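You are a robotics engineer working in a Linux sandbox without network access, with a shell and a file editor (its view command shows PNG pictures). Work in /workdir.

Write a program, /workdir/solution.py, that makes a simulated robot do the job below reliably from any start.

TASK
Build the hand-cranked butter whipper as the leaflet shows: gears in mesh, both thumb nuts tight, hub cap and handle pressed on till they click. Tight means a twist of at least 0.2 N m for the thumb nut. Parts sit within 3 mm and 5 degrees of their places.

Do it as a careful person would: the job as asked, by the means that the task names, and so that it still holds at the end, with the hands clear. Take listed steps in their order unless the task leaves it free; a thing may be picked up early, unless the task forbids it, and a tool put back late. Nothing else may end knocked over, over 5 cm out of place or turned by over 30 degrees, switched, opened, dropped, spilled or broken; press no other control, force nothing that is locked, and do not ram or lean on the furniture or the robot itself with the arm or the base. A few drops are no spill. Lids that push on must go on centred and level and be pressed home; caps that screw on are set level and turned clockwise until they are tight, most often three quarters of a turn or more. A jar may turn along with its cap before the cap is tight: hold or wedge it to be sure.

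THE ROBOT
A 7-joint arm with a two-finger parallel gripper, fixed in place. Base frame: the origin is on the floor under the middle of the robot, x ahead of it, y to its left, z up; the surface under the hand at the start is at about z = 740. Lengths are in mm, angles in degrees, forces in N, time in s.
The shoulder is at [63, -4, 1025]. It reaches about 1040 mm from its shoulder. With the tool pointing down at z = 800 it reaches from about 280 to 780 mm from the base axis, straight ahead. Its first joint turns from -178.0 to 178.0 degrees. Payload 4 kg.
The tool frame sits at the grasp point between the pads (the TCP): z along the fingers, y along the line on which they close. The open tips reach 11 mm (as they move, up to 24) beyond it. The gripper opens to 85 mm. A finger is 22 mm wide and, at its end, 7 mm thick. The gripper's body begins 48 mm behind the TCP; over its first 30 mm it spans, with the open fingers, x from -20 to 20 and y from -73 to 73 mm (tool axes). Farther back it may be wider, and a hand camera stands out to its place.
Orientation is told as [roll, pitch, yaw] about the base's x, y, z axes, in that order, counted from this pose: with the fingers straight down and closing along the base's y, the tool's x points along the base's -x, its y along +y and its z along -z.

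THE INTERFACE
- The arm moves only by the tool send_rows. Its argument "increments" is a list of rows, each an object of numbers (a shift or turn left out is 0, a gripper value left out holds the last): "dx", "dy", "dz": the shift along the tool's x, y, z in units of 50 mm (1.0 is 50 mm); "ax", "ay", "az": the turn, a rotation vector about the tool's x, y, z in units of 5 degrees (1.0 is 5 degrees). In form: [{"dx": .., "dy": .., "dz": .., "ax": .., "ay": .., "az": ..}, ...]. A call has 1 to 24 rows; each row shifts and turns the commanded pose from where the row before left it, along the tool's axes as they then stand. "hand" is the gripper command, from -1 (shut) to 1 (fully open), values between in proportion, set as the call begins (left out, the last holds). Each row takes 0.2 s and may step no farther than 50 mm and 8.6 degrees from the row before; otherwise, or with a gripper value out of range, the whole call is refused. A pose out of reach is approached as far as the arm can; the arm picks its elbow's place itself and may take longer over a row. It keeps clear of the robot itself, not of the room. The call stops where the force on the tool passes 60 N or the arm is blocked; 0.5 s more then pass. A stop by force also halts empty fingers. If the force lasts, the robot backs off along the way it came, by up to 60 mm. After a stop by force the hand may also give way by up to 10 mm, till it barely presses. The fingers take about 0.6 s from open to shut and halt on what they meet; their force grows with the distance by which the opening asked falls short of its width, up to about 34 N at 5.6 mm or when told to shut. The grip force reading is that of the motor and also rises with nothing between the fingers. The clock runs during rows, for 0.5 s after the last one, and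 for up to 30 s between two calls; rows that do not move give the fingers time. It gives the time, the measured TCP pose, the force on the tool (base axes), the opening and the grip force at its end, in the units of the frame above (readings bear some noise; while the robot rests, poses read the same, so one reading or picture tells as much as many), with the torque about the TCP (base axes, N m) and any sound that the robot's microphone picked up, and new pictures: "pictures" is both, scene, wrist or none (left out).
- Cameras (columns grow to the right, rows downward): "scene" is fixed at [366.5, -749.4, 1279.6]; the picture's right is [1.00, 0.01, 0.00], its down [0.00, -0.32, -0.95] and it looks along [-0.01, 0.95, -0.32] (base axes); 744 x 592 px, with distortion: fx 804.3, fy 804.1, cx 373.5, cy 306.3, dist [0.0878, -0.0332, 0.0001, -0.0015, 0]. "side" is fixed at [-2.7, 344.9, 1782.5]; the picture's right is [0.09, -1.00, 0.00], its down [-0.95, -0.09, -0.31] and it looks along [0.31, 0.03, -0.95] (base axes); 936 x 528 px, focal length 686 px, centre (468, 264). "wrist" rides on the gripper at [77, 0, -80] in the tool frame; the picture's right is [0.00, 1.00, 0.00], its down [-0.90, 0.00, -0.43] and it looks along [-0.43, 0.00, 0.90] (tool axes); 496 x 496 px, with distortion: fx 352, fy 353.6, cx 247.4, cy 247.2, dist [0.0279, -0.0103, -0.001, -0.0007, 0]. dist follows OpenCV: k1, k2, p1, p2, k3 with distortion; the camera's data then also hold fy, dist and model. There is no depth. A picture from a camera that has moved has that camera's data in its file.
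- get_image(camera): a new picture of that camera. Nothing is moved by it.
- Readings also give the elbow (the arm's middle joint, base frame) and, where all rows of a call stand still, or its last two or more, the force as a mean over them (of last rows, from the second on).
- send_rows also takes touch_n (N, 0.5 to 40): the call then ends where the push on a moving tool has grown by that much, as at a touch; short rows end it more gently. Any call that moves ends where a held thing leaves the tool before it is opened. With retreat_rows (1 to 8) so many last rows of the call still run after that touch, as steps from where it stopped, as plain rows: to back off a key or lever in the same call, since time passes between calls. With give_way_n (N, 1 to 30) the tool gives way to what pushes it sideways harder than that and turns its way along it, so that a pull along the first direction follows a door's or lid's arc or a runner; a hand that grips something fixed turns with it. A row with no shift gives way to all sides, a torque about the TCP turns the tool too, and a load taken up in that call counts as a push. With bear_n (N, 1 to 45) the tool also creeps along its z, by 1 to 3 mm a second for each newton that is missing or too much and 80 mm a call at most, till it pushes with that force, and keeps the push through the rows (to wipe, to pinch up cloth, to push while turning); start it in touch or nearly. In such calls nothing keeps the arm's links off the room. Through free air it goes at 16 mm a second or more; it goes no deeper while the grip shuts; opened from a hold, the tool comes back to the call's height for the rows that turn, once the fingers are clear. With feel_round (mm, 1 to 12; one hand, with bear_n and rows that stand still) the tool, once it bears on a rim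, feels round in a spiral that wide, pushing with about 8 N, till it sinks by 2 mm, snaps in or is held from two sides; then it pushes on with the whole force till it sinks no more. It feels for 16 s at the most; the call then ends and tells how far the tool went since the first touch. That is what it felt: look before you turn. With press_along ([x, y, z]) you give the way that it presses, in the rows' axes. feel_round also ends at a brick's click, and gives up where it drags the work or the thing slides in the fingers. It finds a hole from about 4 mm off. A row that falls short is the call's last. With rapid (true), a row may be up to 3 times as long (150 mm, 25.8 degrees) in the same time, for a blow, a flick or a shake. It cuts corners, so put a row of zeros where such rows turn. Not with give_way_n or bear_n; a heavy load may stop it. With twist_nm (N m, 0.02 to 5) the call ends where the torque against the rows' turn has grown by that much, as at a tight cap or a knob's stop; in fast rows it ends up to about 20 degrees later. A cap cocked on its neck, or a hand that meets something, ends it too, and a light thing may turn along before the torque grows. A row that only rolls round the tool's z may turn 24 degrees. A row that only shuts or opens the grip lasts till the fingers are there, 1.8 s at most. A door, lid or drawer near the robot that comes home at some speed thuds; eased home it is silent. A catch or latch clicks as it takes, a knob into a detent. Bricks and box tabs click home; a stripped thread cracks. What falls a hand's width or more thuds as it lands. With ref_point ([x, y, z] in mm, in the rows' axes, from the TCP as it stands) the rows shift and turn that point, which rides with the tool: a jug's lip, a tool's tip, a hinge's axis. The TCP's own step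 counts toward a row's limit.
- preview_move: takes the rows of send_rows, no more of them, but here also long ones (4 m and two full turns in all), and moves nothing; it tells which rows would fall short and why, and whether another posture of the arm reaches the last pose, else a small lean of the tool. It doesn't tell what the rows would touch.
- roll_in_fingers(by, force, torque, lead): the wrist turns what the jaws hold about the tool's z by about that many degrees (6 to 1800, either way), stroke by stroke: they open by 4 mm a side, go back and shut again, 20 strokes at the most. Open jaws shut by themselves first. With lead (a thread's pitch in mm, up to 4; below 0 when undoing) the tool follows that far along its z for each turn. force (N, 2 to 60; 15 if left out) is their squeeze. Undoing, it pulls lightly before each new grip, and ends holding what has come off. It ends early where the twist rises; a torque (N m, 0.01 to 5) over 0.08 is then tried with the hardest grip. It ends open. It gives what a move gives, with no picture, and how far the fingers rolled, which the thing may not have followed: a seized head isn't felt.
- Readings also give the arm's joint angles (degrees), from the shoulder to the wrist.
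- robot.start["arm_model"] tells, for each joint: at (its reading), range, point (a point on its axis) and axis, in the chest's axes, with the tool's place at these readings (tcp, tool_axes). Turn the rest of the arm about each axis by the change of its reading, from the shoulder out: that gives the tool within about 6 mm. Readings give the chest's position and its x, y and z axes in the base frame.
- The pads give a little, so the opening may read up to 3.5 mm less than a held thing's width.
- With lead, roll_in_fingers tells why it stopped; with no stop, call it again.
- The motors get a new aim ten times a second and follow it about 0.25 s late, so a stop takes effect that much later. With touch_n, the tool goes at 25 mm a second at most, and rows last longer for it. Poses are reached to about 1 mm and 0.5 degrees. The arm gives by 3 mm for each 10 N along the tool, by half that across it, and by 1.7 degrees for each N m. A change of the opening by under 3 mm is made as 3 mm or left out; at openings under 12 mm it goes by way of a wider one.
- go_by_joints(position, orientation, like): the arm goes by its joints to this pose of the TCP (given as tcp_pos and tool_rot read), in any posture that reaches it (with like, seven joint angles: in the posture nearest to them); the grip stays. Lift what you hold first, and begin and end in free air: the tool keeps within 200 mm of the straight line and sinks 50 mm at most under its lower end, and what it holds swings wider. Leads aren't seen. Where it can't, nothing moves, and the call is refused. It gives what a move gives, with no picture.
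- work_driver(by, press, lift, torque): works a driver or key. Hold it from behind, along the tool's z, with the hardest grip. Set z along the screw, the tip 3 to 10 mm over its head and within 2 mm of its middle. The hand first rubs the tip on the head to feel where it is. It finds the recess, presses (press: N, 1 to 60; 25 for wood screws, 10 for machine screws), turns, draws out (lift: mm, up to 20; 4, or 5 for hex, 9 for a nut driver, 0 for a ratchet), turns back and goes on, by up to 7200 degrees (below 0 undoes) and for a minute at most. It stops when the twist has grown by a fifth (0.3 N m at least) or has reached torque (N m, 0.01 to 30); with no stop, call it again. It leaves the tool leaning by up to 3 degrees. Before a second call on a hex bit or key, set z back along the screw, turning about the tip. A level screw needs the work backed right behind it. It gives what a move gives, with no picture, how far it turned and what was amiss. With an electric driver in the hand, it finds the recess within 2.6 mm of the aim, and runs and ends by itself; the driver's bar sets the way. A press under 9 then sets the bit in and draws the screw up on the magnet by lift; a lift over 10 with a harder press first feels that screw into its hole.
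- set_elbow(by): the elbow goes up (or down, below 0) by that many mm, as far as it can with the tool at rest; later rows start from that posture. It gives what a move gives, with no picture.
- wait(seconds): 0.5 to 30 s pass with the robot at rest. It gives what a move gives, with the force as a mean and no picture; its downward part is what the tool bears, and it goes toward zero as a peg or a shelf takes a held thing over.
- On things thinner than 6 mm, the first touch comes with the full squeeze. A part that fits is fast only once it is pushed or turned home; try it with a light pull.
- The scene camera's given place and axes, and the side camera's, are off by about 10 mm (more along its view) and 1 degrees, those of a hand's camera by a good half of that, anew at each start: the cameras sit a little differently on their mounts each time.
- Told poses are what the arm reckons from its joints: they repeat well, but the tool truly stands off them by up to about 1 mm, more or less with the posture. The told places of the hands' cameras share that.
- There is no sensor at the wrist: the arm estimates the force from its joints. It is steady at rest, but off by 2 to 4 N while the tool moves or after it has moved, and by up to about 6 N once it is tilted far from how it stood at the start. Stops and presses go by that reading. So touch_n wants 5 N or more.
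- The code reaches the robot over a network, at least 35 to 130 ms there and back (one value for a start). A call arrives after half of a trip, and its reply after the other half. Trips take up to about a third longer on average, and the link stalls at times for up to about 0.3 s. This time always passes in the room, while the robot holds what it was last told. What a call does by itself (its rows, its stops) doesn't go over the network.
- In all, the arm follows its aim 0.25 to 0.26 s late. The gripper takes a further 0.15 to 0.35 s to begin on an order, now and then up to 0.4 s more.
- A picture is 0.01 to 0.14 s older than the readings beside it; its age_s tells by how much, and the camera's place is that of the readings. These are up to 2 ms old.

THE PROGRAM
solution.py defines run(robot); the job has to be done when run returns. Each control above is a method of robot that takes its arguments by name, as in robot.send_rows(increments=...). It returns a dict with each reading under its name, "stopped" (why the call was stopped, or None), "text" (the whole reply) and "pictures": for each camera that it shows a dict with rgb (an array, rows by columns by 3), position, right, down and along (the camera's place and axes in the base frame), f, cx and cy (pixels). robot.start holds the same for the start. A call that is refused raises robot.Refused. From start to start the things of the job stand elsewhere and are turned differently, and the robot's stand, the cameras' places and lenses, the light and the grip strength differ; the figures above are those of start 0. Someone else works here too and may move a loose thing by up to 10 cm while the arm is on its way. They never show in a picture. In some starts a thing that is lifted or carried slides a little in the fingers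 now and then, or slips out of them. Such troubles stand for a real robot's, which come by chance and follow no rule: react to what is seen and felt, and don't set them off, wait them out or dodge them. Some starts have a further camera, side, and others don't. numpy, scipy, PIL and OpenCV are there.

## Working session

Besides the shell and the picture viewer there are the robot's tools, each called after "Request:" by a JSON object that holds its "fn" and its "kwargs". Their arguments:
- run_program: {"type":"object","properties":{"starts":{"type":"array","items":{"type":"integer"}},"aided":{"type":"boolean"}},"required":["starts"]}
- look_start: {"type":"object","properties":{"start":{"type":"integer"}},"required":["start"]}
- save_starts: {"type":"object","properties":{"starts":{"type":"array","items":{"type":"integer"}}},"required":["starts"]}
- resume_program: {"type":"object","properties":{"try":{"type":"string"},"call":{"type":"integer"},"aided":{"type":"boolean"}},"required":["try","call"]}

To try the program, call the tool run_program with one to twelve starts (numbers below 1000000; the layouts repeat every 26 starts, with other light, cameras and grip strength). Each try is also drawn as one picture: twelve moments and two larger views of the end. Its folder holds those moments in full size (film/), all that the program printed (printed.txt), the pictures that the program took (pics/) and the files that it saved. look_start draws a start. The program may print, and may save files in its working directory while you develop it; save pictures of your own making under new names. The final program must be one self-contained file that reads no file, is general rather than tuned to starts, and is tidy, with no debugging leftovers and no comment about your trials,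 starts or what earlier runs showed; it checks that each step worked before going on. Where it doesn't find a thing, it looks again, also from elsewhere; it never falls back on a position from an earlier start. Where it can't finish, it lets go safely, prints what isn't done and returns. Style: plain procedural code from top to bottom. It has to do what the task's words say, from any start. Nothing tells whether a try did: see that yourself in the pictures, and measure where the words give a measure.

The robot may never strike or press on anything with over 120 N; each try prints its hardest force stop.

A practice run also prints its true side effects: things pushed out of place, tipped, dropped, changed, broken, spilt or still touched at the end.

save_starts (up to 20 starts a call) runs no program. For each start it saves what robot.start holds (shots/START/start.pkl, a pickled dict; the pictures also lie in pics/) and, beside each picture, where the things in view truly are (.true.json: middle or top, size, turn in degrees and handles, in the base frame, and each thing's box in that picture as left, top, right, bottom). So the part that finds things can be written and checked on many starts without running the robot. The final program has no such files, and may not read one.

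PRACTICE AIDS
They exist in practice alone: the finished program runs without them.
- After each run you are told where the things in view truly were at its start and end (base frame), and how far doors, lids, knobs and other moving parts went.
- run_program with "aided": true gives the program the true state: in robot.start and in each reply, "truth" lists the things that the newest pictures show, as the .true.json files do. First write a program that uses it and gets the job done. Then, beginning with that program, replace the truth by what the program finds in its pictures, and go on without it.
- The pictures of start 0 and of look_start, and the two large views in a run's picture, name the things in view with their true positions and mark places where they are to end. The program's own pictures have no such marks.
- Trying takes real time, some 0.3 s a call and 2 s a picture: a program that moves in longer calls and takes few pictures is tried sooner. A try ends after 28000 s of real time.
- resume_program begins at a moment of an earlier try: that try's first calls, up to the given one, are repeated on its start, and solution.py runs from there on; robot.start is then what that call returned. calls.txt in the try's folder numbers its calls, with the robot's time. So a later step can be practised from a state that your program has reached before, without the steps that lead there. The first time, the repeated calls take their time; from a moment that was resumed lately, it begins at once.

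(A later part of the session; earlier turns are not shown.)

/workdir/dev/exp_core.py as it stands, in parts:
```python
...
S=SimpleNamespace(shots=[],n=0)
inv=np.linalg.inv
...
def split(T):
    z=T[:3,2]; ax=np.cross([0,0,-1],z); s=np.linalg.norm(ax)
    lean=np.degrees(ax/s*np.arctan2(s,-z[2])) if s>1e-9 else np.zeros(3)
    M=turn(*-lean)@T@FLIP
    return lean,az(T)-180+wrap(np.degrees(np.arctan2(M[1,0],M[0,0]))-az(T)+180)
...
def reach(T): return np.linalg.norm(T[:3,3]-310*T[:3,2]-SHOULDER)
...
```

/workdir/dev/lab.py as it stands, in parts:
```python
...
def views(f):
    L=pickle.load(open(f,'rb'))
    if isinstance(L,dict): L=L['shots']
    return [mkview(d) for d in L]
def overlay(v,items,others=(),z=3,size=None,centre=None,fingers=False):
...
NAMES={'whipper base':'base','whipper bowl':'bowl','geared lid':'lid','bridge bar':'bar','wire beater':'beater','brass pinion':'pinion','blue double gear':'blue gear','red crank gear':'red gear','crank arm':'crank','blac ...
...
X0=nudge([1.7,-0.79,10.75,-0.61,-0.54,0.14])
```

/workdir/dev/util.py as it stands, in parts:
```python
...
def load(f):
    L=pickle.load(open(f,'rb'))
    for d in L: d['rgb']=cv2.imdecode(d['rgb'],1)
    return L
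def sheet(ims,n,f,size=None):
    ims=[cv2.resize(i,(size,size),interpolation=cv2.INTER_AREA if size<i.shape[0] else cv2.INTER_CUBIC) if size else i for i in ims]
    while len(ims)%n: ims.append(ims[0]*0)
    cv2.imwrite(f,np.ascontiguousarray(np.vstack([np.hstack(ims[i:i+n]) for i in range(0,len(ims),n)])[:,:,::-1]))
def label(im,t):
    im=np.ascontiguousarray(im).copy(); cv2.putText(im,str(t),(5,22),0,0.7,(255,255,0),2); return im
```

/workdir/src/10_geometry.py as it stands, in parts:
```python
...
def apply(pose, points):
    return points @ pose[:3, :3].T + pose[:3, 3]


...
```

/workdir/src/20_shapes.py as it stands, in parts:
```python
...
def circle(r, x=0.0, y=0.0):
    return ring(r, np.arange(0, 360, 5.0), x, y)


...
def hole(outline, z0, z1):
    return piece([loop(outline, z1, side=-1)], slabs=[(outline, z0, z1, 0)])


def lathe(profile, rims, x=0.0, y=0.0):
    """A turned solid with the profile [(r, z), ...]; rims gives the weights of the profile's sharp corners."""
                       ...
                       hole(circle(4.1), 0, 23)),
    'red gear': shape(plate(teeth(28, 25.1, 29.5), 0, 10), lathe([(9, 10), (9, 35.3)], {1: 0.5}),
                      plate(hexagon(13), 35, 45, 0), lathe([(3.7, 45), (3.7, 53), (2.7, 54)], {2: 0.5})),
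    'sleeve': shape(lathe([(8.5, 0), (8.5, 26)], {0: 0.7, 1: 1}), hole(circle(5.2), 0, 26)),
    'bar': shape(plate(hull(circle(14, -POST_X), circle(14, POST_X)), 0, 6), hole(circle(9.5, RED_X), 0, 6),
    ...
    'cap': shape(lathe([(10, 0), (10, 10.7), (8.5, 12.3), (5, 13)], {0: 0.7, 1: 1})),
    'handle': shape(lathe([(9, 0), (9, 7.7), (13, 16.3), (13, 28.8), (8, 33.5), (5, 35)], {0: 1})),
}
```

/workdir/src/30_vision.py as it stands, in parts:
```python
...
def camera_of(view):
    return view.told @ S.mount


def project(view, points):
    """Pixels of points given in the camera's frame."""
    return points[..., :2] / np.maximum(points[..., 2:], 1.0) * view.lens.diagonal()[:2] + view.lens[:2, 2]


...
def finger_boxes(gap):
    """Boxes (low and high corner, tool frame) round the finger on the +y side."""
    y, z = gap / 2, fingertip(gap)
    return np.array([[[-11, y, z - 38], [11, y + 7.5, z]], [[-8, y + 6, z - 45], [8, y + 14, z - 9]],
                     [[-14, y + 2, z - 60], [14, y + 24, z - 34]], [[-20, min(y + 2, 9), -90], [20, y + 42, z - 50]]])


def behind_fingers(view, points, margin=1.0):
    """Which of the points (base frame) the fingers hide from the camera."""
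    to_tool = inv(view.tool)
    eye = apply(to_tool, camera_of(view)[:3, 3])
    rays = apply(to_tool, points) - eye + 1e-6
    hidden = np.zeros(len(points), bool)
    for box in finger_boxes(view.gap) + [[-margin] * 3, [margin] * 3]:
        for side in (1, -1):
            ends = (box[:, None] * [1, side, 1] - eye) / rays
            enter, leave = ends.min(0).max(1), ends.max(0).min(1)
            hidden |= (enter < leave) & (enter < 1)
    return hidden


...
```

```bash
cd /workdir; cat dev/collect.py dev/util.py tmp/t3.py tmp/t2.py tmp/tr.py dev/show.py
```

```text
import numpy as np, cv2, pickle
from scipy.spatial.transform import Rotation as Rot
R0=np.diag([-1.,1.,-1.])
class S: shots=[]
def rot_of(rpy): return Rot.from_euler('xyz',rpy,degrees=True).as_matrix()@R0
def rpy_of(R): return Rot.from_matrix(R@R0).as_euler('xyz',degrees=True)
def down(yaw): return rot_of([0,0,yaw])
def Rz(a): return Rot.from_euler('z',a,degrees=True).as_matrix()
def begin(robot):
    S.robot=robot; r=robot.start; S.r=r; S.p=np.array(r['tcp_pos'],float); S.R=rot_of(r['tool_rot']); S.shots=[]
def split(R):
    z=R[:,2]; ax=np.cross([0,0,-1],z); s=np.linalg.norm(ax)
    lean=ax/s*np.arctan2(s,-z[2]) if s>1e-9 else np.zeros(3)
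    M=Rot.from_rotvec(-lean).as_matrix()@R@R0
    return lean,np.degrees(np.arctan2(M[1,0],M[0,0]))
def az(p): return np.degrees(np.arctan2(p[1],p[0]-60))
def unwrap(yaw,p): return az(p)-180+(yaw-az(p))%360-180
def path(p0,Ra,p,R,step=45.,ang=8.):
    l0,y0=split(Ra); l1,y1=split(R); y0=unwrap(y0,p0); y1=unwrap(y1,p)
    n=int(max(1,np.ceil(np.linalg.norm(p-p0)/step),np.ceil((abs(y1-y0)+np.degrees(np.linalg.norm(l1-l0)))/ang)))
    return [(p0+(p-p0)*t,Rot.from_rotvec(l0+(l1-l0)*t).as_matrix()@down(y0+(y1-y0)*t)) for t in np.arange(1,n+1)/n]
def rows_of(poses):
    rows=[];p0,Ra=S.p,S.R
    for p,R in poses:
        d=Ra.T@(p-p0)/50; a=Rot.from_matrix(Ra.T@R).as_rotvec(degrees=True)/5
        rows.append(dict(zip(('dx','dy','dz','ax','ay','az'),map(float,[*d,*a])))); p0,Ra=p,R
    return rows
def go(*way,**kw):
    poses=[];p0,Ra=S.p,S.R
    for p,R in way:
        p=np.array(p,float); poses+=path(p0,Ra,p,R); p0,Ra=p,R
    while poses:
        part,poses=poses[:24],poses[24:]
        r=S.robot.send_rows(increments=rows_of(part),**kw); S.r=r; S.p,S.R=part[-1]
        if r['stopped'] or np.linalg.norm(S.p-r['tcp_pos'])>5:
            print('SHORT',np.round(S.p),r['tcp_pos'],r['stopped'],r['joint angles']); S.p=np.array(r['tcp_pos'],float); S.R=rot_of(r['tool_rot']); return False
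    return True
def snap(tag,hand=None):
    r=S.robot.send_rows(increments=[{}],pictures='wrist',**({} if hand is None else dict(hand=hand))); S.r=r
    d={k:r[k] for k in ('tcp_pos','tool_rot','finger_gap','joint angles')}; d.update(r['pictures']['wrist']); d['tag']=tag
    d['rgb']=cv2.imencode('.png',d['rgb'])[1]; S.shots.append(d)
def save(name='shots.pkl'): pickle.dump(S.shots,open(name,'wb'))
CAMP=np.array([77,0,-80.]); CAMR=np.array([[0,1,0],[-0.9028,0,-0.4302],[-0.4302,0,0.9028]]).T
def box(x0,x1,y0,y1,z0,z1,d=10):
    g=[np.linspace(a,b,int((b-a)/d)+2) for a,b in ((x0,x1),(y0,y1),(z0,z1))]
    return np.stack(np.meshgrid(*g),-1).reshape(-1,3)
HAND=np.vstack([box(-11,11,42,56,-30,11),box(-11,11,-56,-42,-30,11),box(-20,20,-74,74,-95,-33),box(-58,40,-38,38,-300,-85,20),box(40,102,-20,20,-125,-76),box(35,80,-45,45,-165,-128)])
def clearance(p,R,cyl,leaf):
    P=HAND@R.T+p; c=P[:,2].min()-740
    for x,y,r,top in cyl: c=min(c,np.maximum(np.hypot(P[:,0]-x,P[:,1]-y)-r,P[:,2]-top).min())
    A,B,n=leaf; t=(P-A)@(B-A)/np.linalg.norm(B-A)
    return min(c,np.maximum((P-A)@n,np.maximum(-t,t-np.linalg.norm(B-A))).min())
def lean_pose(a,r,z,lean,rel=-180):
    u=Rz(a)[:,0]; R=Rot.from_rotvec(-Rz(a)[:,1]*lean,degrees=True).as_matrix()@down(a+rel)
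    return np.array([60,0,0])+u*r+[0,0,z],R
def run(robot):
    begin(robot); things=[]
    def keep(r):
        for t in r.get('truth',[]):
            if not any(o['name']==t['name'] and o['centre']==t['centre'] for o in things): things.append(t)
    keep(robot.start); first=list(things)
    b=[t for t in things if t['name']=='whipper base'][0]; c=np.array(b['centre']); a0=az(c)
    offs=[-60,-40,-20,0,20,40]
    if az(S.p)>a0: offs=offs[::-1]
    go((np.array([S.p[0],S.p[1],1090]),S.R))
    p,R=lean_pose(a0+offs[0],585,1085,25)
    js=[]
    for o in offs:
        go(lean_pose(a0+o,585,1085,25)); snap('survey'); keep(S.r); js.append(S.r['joint angles'])
    b=[t for t in things if t['name']=='whipper base'][-1]; c=np.array(b['centre']); a0=az(c)
    rr=min(np.hypot(c[0]-60,c[1]),660)
    go(lean_pose(a0,rr-20,1040,10,-100))
    for rel,h in ((-50,1),(-137,0.3),(-223,-0.5),(-310,1)):
        go(lean_pose(a0,rr,945,0,rel),hand=h); snap('cal'); js.append(S.r['joint angles']); keep(S.r)
    go(lean_pose(a0,rr-30,930,28,-180)); snap('lean')
    pickle.dump(dict(shots=S.shots,truth=things,first=first),open('data.pkl','wb'))
    print(js[0])
import pickle,numpy as np,cv2,sys
sys.path.insert(0,'/workdir/dev')
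def load(f):
    L=pickle.load(open(f,'rb'))
    for d in L: d['rgb']=cv2.imdecode(d['rgb'],1)
    return L
def sheet(ims,n,f,size=None):
    ims=[cv2.resize(i,(size,size),interpolation=cv2.INTER_AREA if size<i.shape[0] else cv2.INTER_CUBIC) if size else i for i in ims]
    while len(ims)%n: ims.append(ims[0]*0)
    cv2.imwrite(f,np.ascontiguousarray(np.vstack([np.hstack(ims[i:i+n]) for i in range(0,len(ims),n)])[:,:,::-1]))
def label(im,t):
    im=np.ascontiguousarray(im).copy(); cv2.putText(im,str(t),(5,22),0,0.7,(255,255,0),2); return im
exec(open('/workdir/dev/lab.py').read())
V=views('/workdir/runs/006_start0/shots.pkl'); P,rng=pickle.load(open('/workdir/tmp/P0.pkl','rb'))
names=['bar','pinion','blue gear','lid','nut','sleeve','red gear']
M=np.mean([inv(v.tool)@v.told for v in V],0); u,_,w=np.linalg.svd(M[:3,:3]); M[:3,:3]=u@w
print(M, np.std([(inv(v.tool)@v.told)[:3,3] for v in V],0))
for mode in ('told','tool'):
    if mode=='tool':
        for v in V: v.told=v.tool@M
    S.mount=X0
    items=[(k,n,v) for k,n in enumerate(names) for v in V[rng[n][0]:rng[n][1]]]
    def pose(x,k,n):
        p=P[n].copy(); p[2,3]=752 if n in('bar','lid') else 740
        return at(z=x[6])@p@at(x[7+3*k],x[8+3*k],0,x[9+3*k])
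    def seen(x):
        X=X0@nudge(x[:6]); ps=[pose(x,k,n) for k,n in enumerate(names)]
        return [inv(v.told@X)@ps[k] for k,n,v in items]
    x,s=adjust(lambda x:[(v,visible_edges(v,SHAPES[n],pose(x,k,n))) for k,n,v in items],seen,[5,5,5,1,1,1,2]+[2,2,2]*len(names),FINE+(1.5,1.5,1.5))
    X=X0@nudge(x[:6]); print(mode,x[:7],s,X[:3,3],rotvec(X))
exec(open('/workdir/dev/lab.py').read())
S.mount=X0
V=views('/workdir/runs/006_start0/shots.pkl'); P,rng=pickle.load(open('/workdir/tmp/P0.pkl','rb'))
import json
L=json.loads(sys.argv[1]); ims=[]
for n,i,z in L:
    p,s=fit(n,P[n],V[rng[n][0]:rng[n][1]],[5,5,.3,0,0,5])
    ims.append(label(overlay(V[i],[(n,p)],z=z,size=640),f'{n} {i} {s:.2f}'))
sheet(ims,3,'/workdir/tmp/a.jpg')
import pickle, json, glob, numpy as np
def truth(s):
    out=[]
    for f in glob.glob(f'/workdir/shots/{s}/pics/*.true.json'):
        for t in json.load(open(f))['things']:
            if not any(o['name']==t['name'] and o['centre']==t['centre'] for o in out): out.append(t)
    return out
import sys; sys.path.insert(0,'/workdir/dev')
from util import *
L=load(sys.argv[1]+'/shots.pkl'); a=int(sys.argv[2]) if len(sys.argv)>2 else 0; b=int(sys.argv[3]) if len(sys.argv)>3 else a+16
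print(len(L)); sheet([label(d['rgb'],f"{i} {d['tag']}") for i,d in list(enumerate(L))[a:b]],4,'/workdir/tmp/a.jpg')
```

View /workdir/start0/pics/000_scene.png

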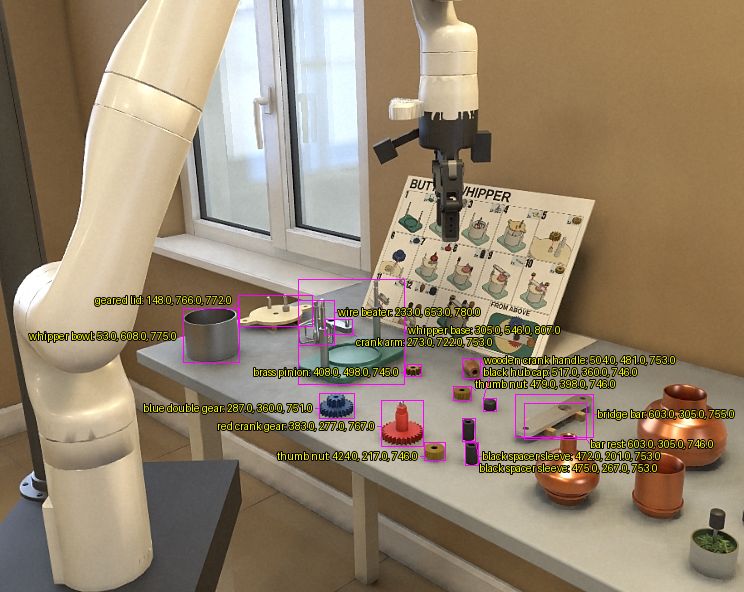

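View /workdir/start0/pics/000_side.png

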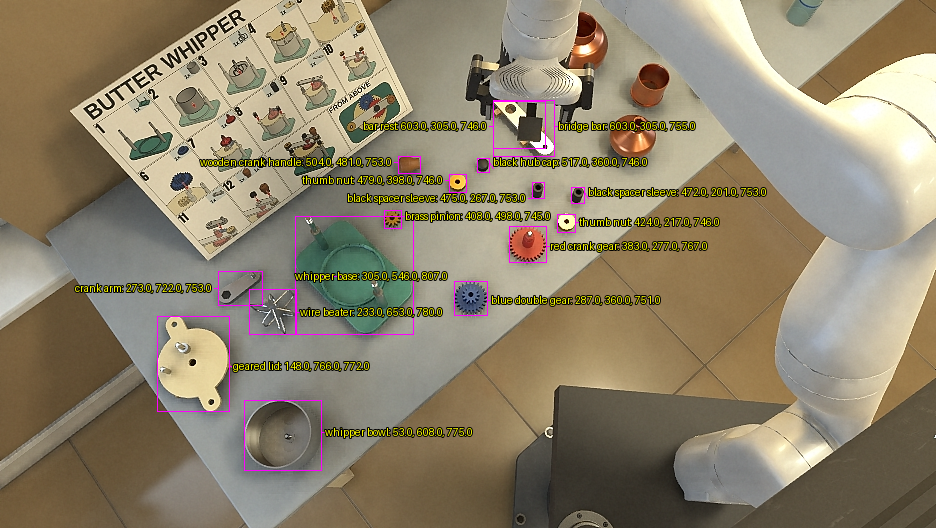

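```bash
cd /workdir; cat > tmp/s1.py <<'EOF'
exec(open('/workdir/dev/lab.py').read())
f=sys.argv[1]
V=views(f)
sheet([label(v.raw,f'{i} {v.tag}') for i,v in enumerate(V)],4,'/workdir/tmp/a.jpg')
D=pickle.load(open(f,'rb'))
for t in D['truth']: print(t['name'],t['centre'],t['size'],t['yaw'],t['tilt'])
EOF
python tmp/s1.py runs/010_start30/data.pkl; cat dev/plot.py
```

```text
whipper base [336.0, 609.0, 807.0] [176.0, 112.0, 134.0] 118.0 0
whipper bowl [131.0, 633.0, 775.0] [92.0, 92.0, 70.0] -45.0 0
geared lid [40.0, 749.0, 760.0] [162.0, 104.0, 40.0] 16.0 0
bridge bar [594.0, 396.0, 755.0] [164.0, 28.0, 6.0] 45.0 0
wire beater [284.0, 804.0, 780.0] [69.0, 69.0, 80.0] -60.0 0
brass pinion [354.0, 297.0, 745.0] [27.0, 27.0, 10.0] 39.0 0
blue double gear [308.0, 456.0, 751.0] [51.0, 51.0, 23.0] -132.0 0
red crank gear [586.0, 517.0, 767.0] [59.0, 59.0, 54.0] 29.0 0
crank arm [190.0, 706.0, 753.0] [71.0, 28.0, 26.0] 5.0 0
black spacer sleeve [178.0, 563.0, 753.0] [17.0, 17.0, 26.0] 32.0 0
black spacer sleeve [523.0, 609.0, 753.0] [17.0, 17.0, 26.0] 4.0 0
thumb nut [482.0, 501.0, 746.0] [27.0, 27.0, 13.0] 33.0 0
thumb nut [482.0, 152.0, 746.0] [27.0, 27.0, 13.0] -70.0 0
black hub cap [404.0, 340.0, 746.0] [20.0, 20.0, 13.0] -156.0 0
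wooden crank handle [524.0, 461.0, 753.0] [26.0, 26.0, 35.0] -153.0 90
lid rest [138.0, 810.0, 746.0] [88.0, 66.0, 12.0] -45.0 0
whipper leaflet [532.0, 779.0, 873.0] [420.0, 193.0, 265.0] -45.0 0
bar rest [594.0, 396.0, 746.0] [48.0, 82.0, 12.0] -45.0 0
copper onion dome [576.0, 187.0, 780.0] [74.0, 74.0, 80.0] -45.0 0
herb basket [697.0, 53.0, 772.0] [45.0, 45.0, 65.0] -45.0 0
import sys; sys.path.insert(0,'/workdir/tmp'); sys.path.insert(0,'/workdir/dev')
from tr import *; from util import *
ims=[]
for s in range(26):
    T=truth(s); b=[t for t in T if t['name']=='whipper base'][0]; c=np.array(b['centre'][:2]); a=np.radians(b['yaw']); u=np.array([np.cos(a),np.sin(a)])
    far=max(np.linalg.norm(c+k*68*u-[60,0]) for k in (1,-1))
    print(s,'base r %.0f far post %.0f'%(np.linalg.norm(c-[60,0]),far),[(t['name'][:12],int(np.hypot(t['centre'][0]-60,t['centre'][1]))) for t in T if np.hypot(t['centre'][0]-60,t['centre'][1])>700 and 'rest' not in t['name']],[t['tilt'] for t in T if t['name']=='geared lid'])
```

View /workdir/tmp/a.jpg

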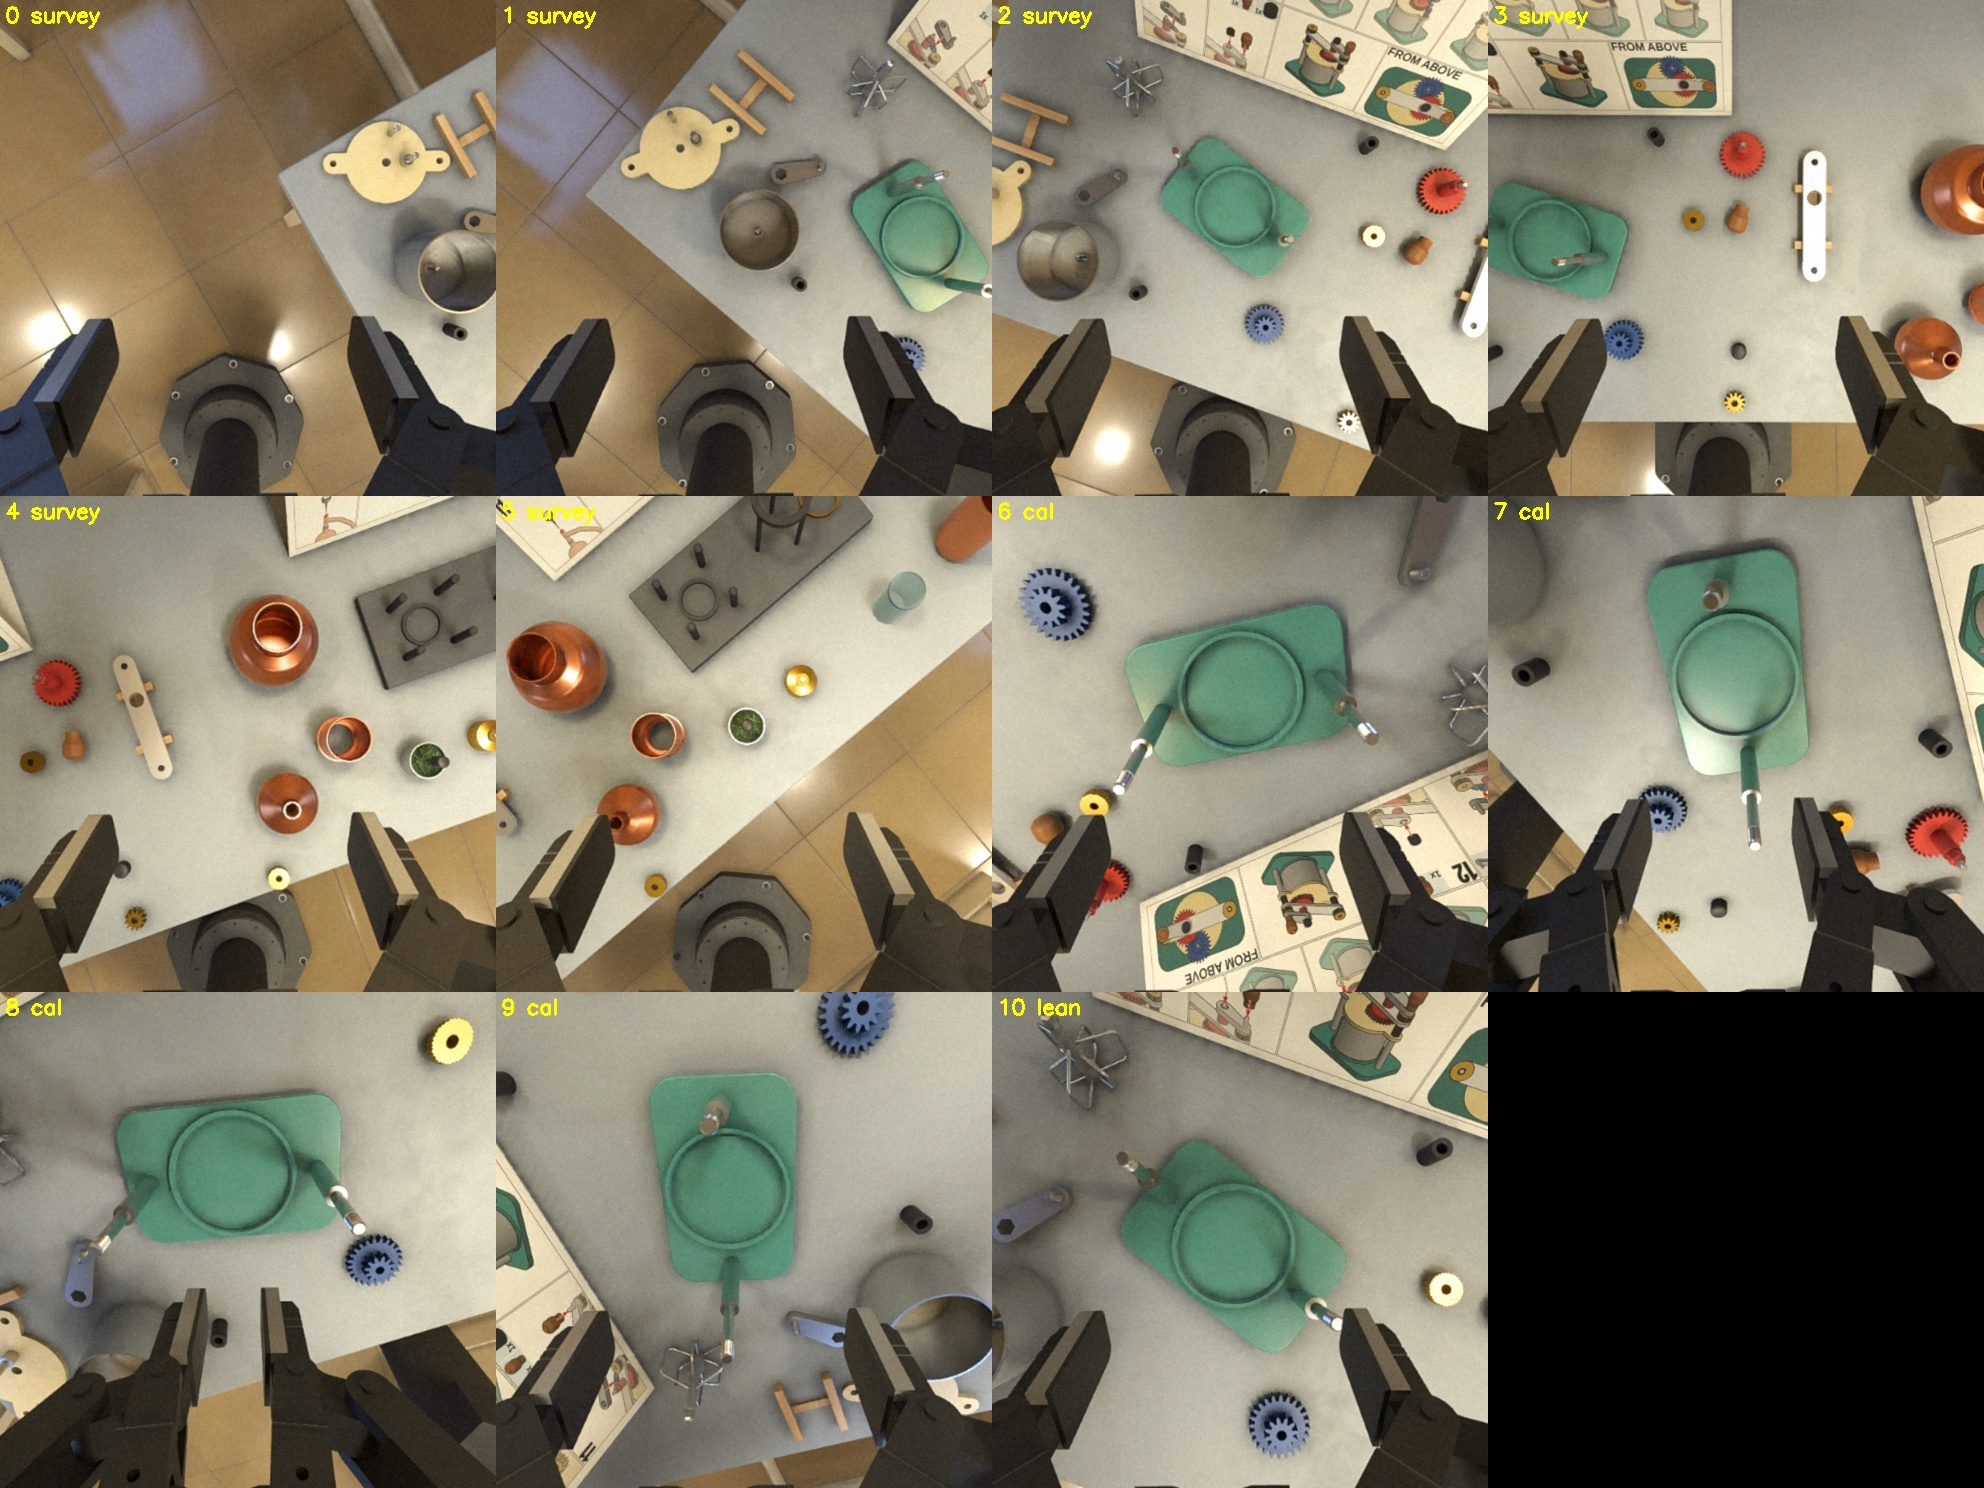

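```bash
cd /workdir; cat > tmp/s2.py <<'EOF'
exec(open('/workdir/dev/lab.py').read())
ims=[]
for f in sorted(glob.glob('runs/*/data.pkl')):
    V=views(f)
    ims.append(label(V[2].raw,f.split('/')[1]))
sheet(ims,6,'/workdir/tmp/a.jpg',330)
EOF
python tmp/s2.py
```

```text
(no output)
```

View /workdir/tmp/a.jpg

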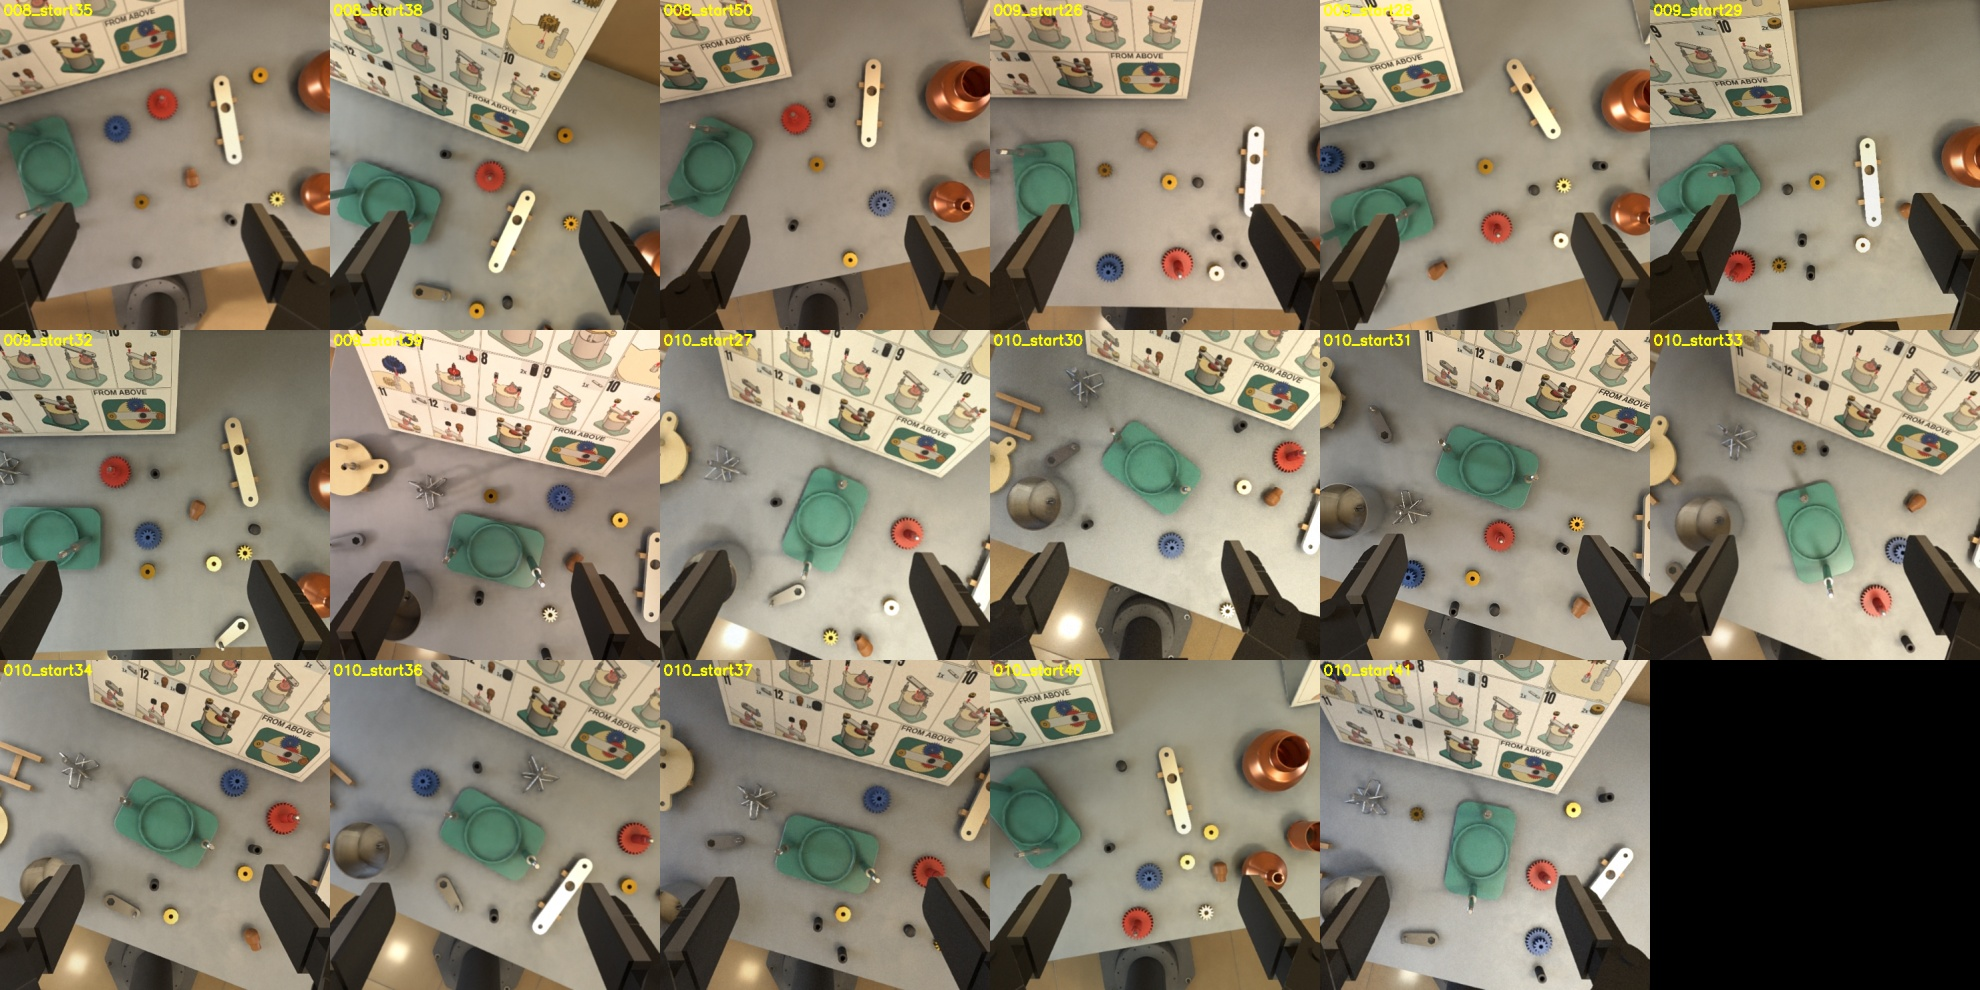

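```bash
cd /workdir
python - <<'EOF'
import re
p='/workdir/src/20_shapes.py'; s=open(p).read()
s=s.replace("lathe([(9, 10), (9, 35.3)], {1: 0.5})","lathe([(9, 10), (9, 35)], {1: 0.5})")
s=s.replace("hole(circle(5.2), 0, 26)","hole(circle(4.3), 0, 25.3)")
s=s.replace("(8, 33.5), (5, 35)], {0: 1})),","(8, 33.5), (5, 35)], {0: 1, 2: 0.3, 3: 0.3})),")
open(p,'w').write(s)
EOF
cat > tmp/s3.py <<'EOF'
exec(open('/workdir/dev/lab.py').read())
S.mount=X0
V=views('/workdir/runs/006_start0/shots.pkl')
print([ (i,v.tag,round(v.gap)) for i,v in enumerate(V)][:5])
L=[]
for r in ('011','013','016','019','021'):
    W=views(f'/workdir/runs/{r}_start0/shots.pkl'); print(r,[(i,v.tag,round(v.gap)) for i,v in enumerate(W)])
EOF
python tmp/s3.py
```

```text
[(0, 'fingers', 85), (1, 'fingers', 60), (2, 'fingers', 34), (3, 'fingers', 13), (4, 'fingers', 85)]
011 [(0, 'bowl above', 24), (1, 'bowl around', 24), (2, 'bowl lifted', 3), (3, 'bowl hover', 3), (4, 'bowl stuck', 3), (5, 'bowl stuck', 3), (6, 'bowl done', 20), (7, 'beater above', 34), (8, 'beater around', 34), (9, 'beater lifted', 10), (10, 'beater hover', 10), (11, 'beater done', 30)]
013 [(0, 'sleeve above', 32), (1, 'sleeve around', 32), (2, 'sleeve lifted', 17), (3, 'sleeve hover', 17), (4, 'sleeve done', 26), (5, 'sleeve above', 32), (6, 'sleeve around', 32), (7, 'sleeve lifted', 17), (8, 'sleeve hover', 17), (9, 'sleeve done', 26), (10, 'bar above', 44), (11, 'bar around', 44), (12, 'bar lifted', 28), (13, 'bar hover', 28), (14, 'bar done', 38), (15, 'nut above', 42), (16, 'nut around', 42), (17, 'nut lifted', 27), (18, 'nut hover', 27), (19, 'nut on', 27), (20, 'rolled', 41)]
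016 [(0, 'nut above', 43), (1, 'nut around', 43), (2, 'nut lifted', 27), (3, 'nut hover', 27), (4, 'nut on', 27), (5, 'rolled', 40), (6, 'nuts done', 40), (7, 'crank above', 43), (8, 'crank around', 43), (9, 'crank lifted', 28), (10, 'crank hover', 28)]
019 [(0, 'cap above', 36), (1, 'cap around', 36), (2, 'cap lifted', 20), (3, 'cap hover', 20), (4, 'cap on', 20), (5, 'pressed', 20), (6, 'cap done', 34), (7, 'handle above', 42), (8, 'handle around', 42), (9, 'handle lifted', 26)]Traceback (most recent call last):
  File "/workdir/tmp/s3.py", line 7, in <module>
    W=views(f'/workdir/runs/{r}_start0/shots.pkl'); print(r,[(i,v.tag,round(v.gap)) for i,v in enumerate(W)])
  File "<string>", line 9, in views
FileNotFoundError: [Errno 2] No such file or directory: '/workdir/runs/021_start0/shots.pkl'
```

```bash
cd /workdir; cat > tmp/s3.py <<'EOF'
exec(open('/workdir/dev/lab.py').read())
S.mount=X0
V=views('/workdir/runs/006_start0/shots.pkl')
W=views('/workdir/runs/013_start0/shots.pkl')
ims=[]
for v in [V[0],V[2],W[2],W[17]]:
    im=overlay(v,[],z=2,fingers=True)
    for k,box in enumerate(finger_boxes(v.gap)[:1]):
        import itertools
        C=np.array(list(itertools.product(*box.T)))
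        for a in range(8):
            for b in (1,2,4):
                if not a&b:
                    p=(project(v,apply(inv(camera_of(v))@v.tool,C[[a,a|b]]))+.5)*2-.5
                    cv2.line(im,tuple(p[0].round().astype(int).tolist()),tuple(p[1].round().astype(int).tolist()),(255,0,0),1)
    ims.append(im[500:])
cv2.imwrite('tmp/a.jpg',np.vstack([np.hstack(ims[:2]),np.hstack(ims[2:])])[:,:,::-1])
EOF
python tmp/s3.py
```

```text
(no output)
```

View /workdir/tmp/a.jpg

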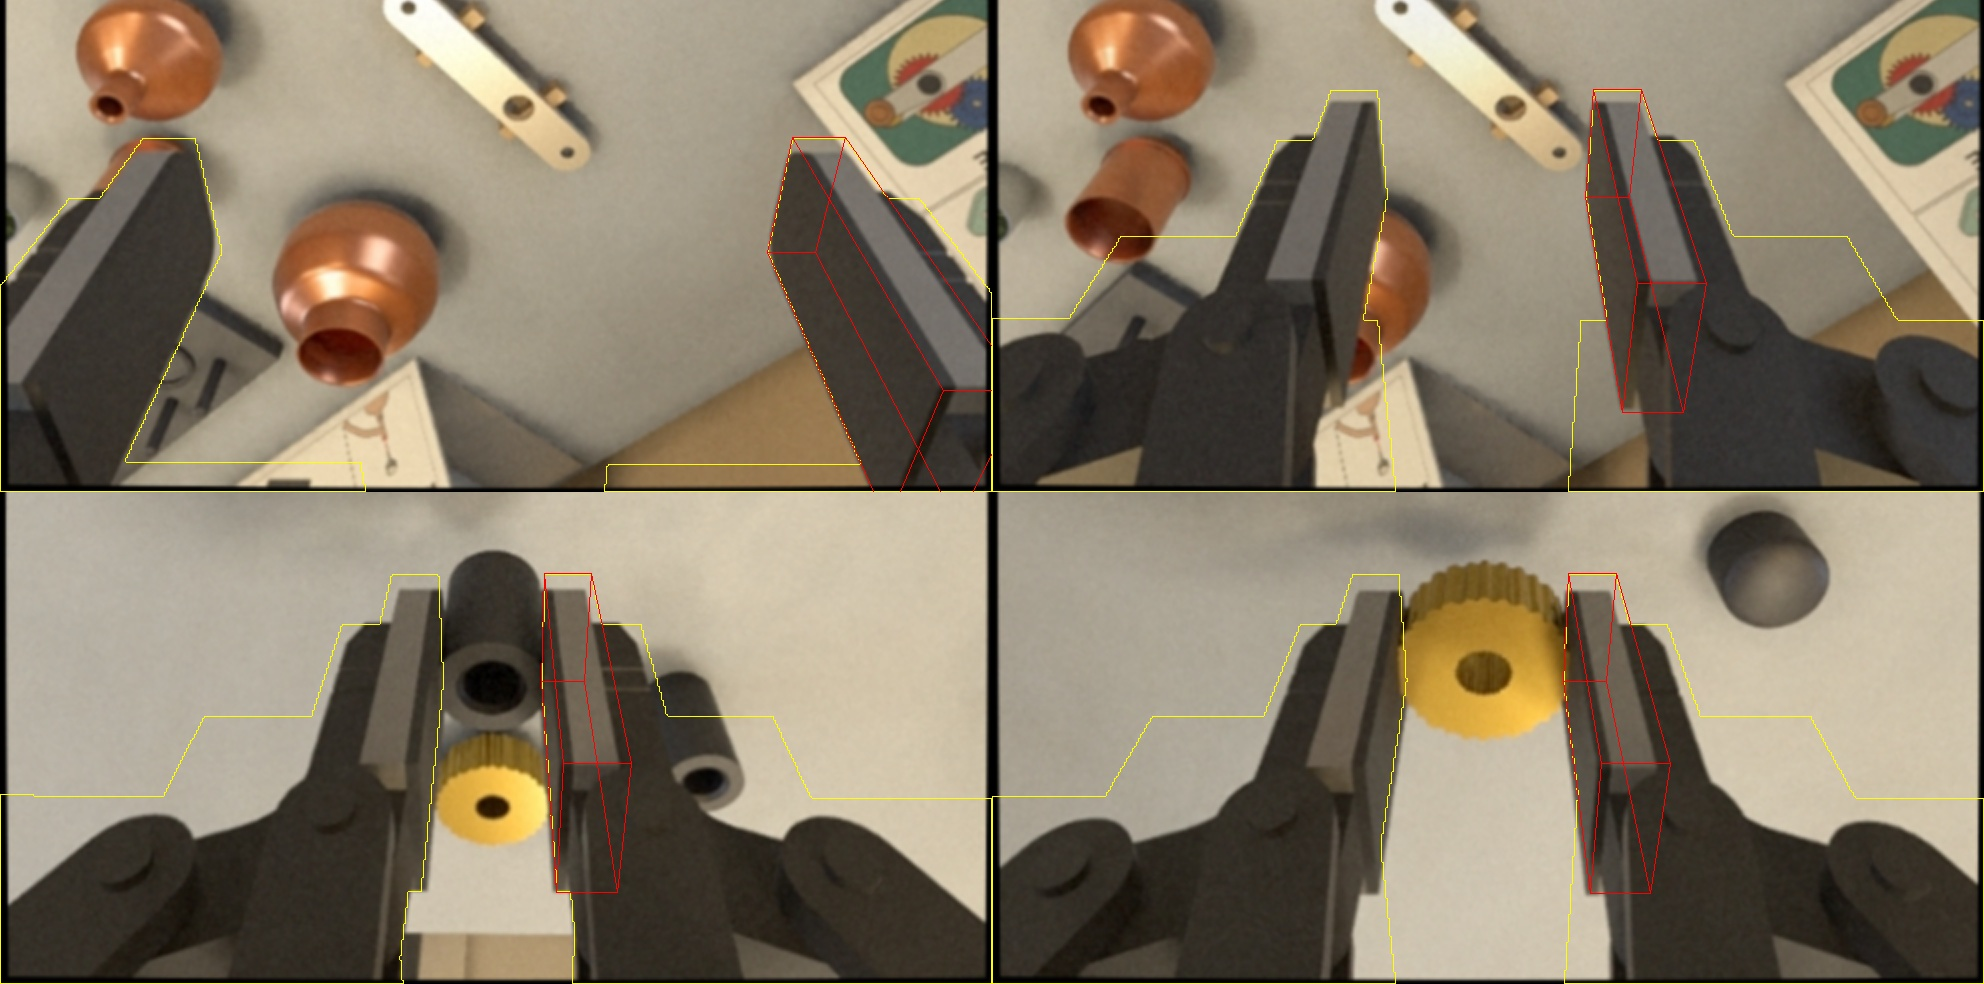

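```bash
cd /workdir; python - <<'EOF'
p='/workdir/src/30_vision.py'; s=open(p).read()
a=s.index("    return np.array([[[-11, y, z - 38]"); b=s.index("def behind_fingers")
s=s[:a]+"""    return np.array([[[-11, y, z - 38], [10, y + 7, z]], [[-8, y + 6, z - 45], [8, y + 13, z - 10]],
                     [[-14, y + 2, z - 60], [13, y + 22, z - 37]], [[-20, y + 2, -90], [20, y + 40, z - 54]],
                     [[-20, -1, -90], [20, 40, -48]]])


"""+s[b:]
open(p,'w').write(s)
EOF
cat > tmp/s4.py <<'EOF'
exec(open('/workdir/dev/lab.py').read())
# calibration on the base alone, from the true base pose (rounded) as start
for f in sorted(glob.glob('runs/*/data.pkl')):
    D=pickle.load(open(f,'rb')); V=views(f)
    names=[t['name'] for t in D['truth']]
    dup=[n for n in set(names) if names.count(n)>(2 if n in('thumb nut','black spacer sleeve') else 1)]
    b=[t for t in D['truth'] if t['name']=='whipper base'][-1]
    l=[t for t in D['truth'] if t['name']=='whipper leaflet']
    c=np.array(l[0]['centre'][:2])-[60,0] if l else np.zeros(2)
    print(f[5:16],[v.tag[0] for v in V].count('s'),len(V),dup,'leaf n,t',(c@[.707,.707]).round(),(c@[.707,-.707]).round(),l[0]['yaw'] if l else None, 'base z',b['centre'][2],set(names)-set(NAMES)-{'lid rest','bar rest'})
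EOF
python tmp/s4.py
```

```text
008_start35 6 11 [] leaf n,t 879.0 -22.0 -40.0 base z 807.0 {'copper onion dome'}
008_start38 6 11 [] leaf n,t 772.0 242.0 -90.0 base z 807.0 {'copper onion dome', 'copper pot'}
008_start50 6 11 [] leaf n,t 884.0 -117.0 -45.0 base z 807.0 {'copper onion dome', 'herb basket'}
009_start26 6 11 [] leaf n,t 829.0 -165.0 -45.0 base z 807.0 {'copper onion dome'}
009_start28 6 11 [] leaf n,t 834.0 -68.0 -45.0 base z 807.0 {'copper onion dome'}
009_start29 6 11 [] leaf n,t 792.0 -175.0 -46.0 base z 807.0 {'copper column', 'copper pot'}
009_start32 6 11 [] leaf n,t 834.0 -167.0 -45.0 base z 807.0 {'copper onion dome', 'copper column'}
009_start39 6 11 [] leaf n,t 783.0 -157.0 -44.0 base z 807.0 {'copper column', 'copper pot'}
010_start27 6 11 [] leaf n,t 780.0 -250.0 -44.0 base z 807.0 {'copper column', 'copper pot'}
010_start30 6 11 [] leaf n,t 884.0 -217.0 -45.0 base z 807.0 {'copper onion dome', 'herb basket'}
010_start31 6 11 [] leaf n,t 842.0 -146.0 -45.0 base z 807.0 {'copper onion dome', 'herb basket'}
010_start33 6 11 [] leaf n,t 793.0 -229.0 -45.0 base z 807.0 {'copper column', 'copper pot'}
010_start34 6 11 [] leaf n,t 834.0 -218.0 -45.0 base z 807.0 {'copper onion dome', 'copper column'}
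010_start36 6 11 [] leaf n,t 0.0 0.0 None base z 807.0 {'copper column', 'copper pot'}
010_start37 6 11 [] leaf n,t 819.0 -186.0 -45.0 base z 807.0 {'copper onion dome', 'copper column'}
010_start40 6 11 [] leaf n,t 885.0 -158.0 -43.0 base z 807.0 {'copper onion dome', 'herb basket'}
010_start41 6 11 [] leaf n,t 782.0 -230.0 -44.0 base z 807.0 {'copper column', 'copper pot'}
```

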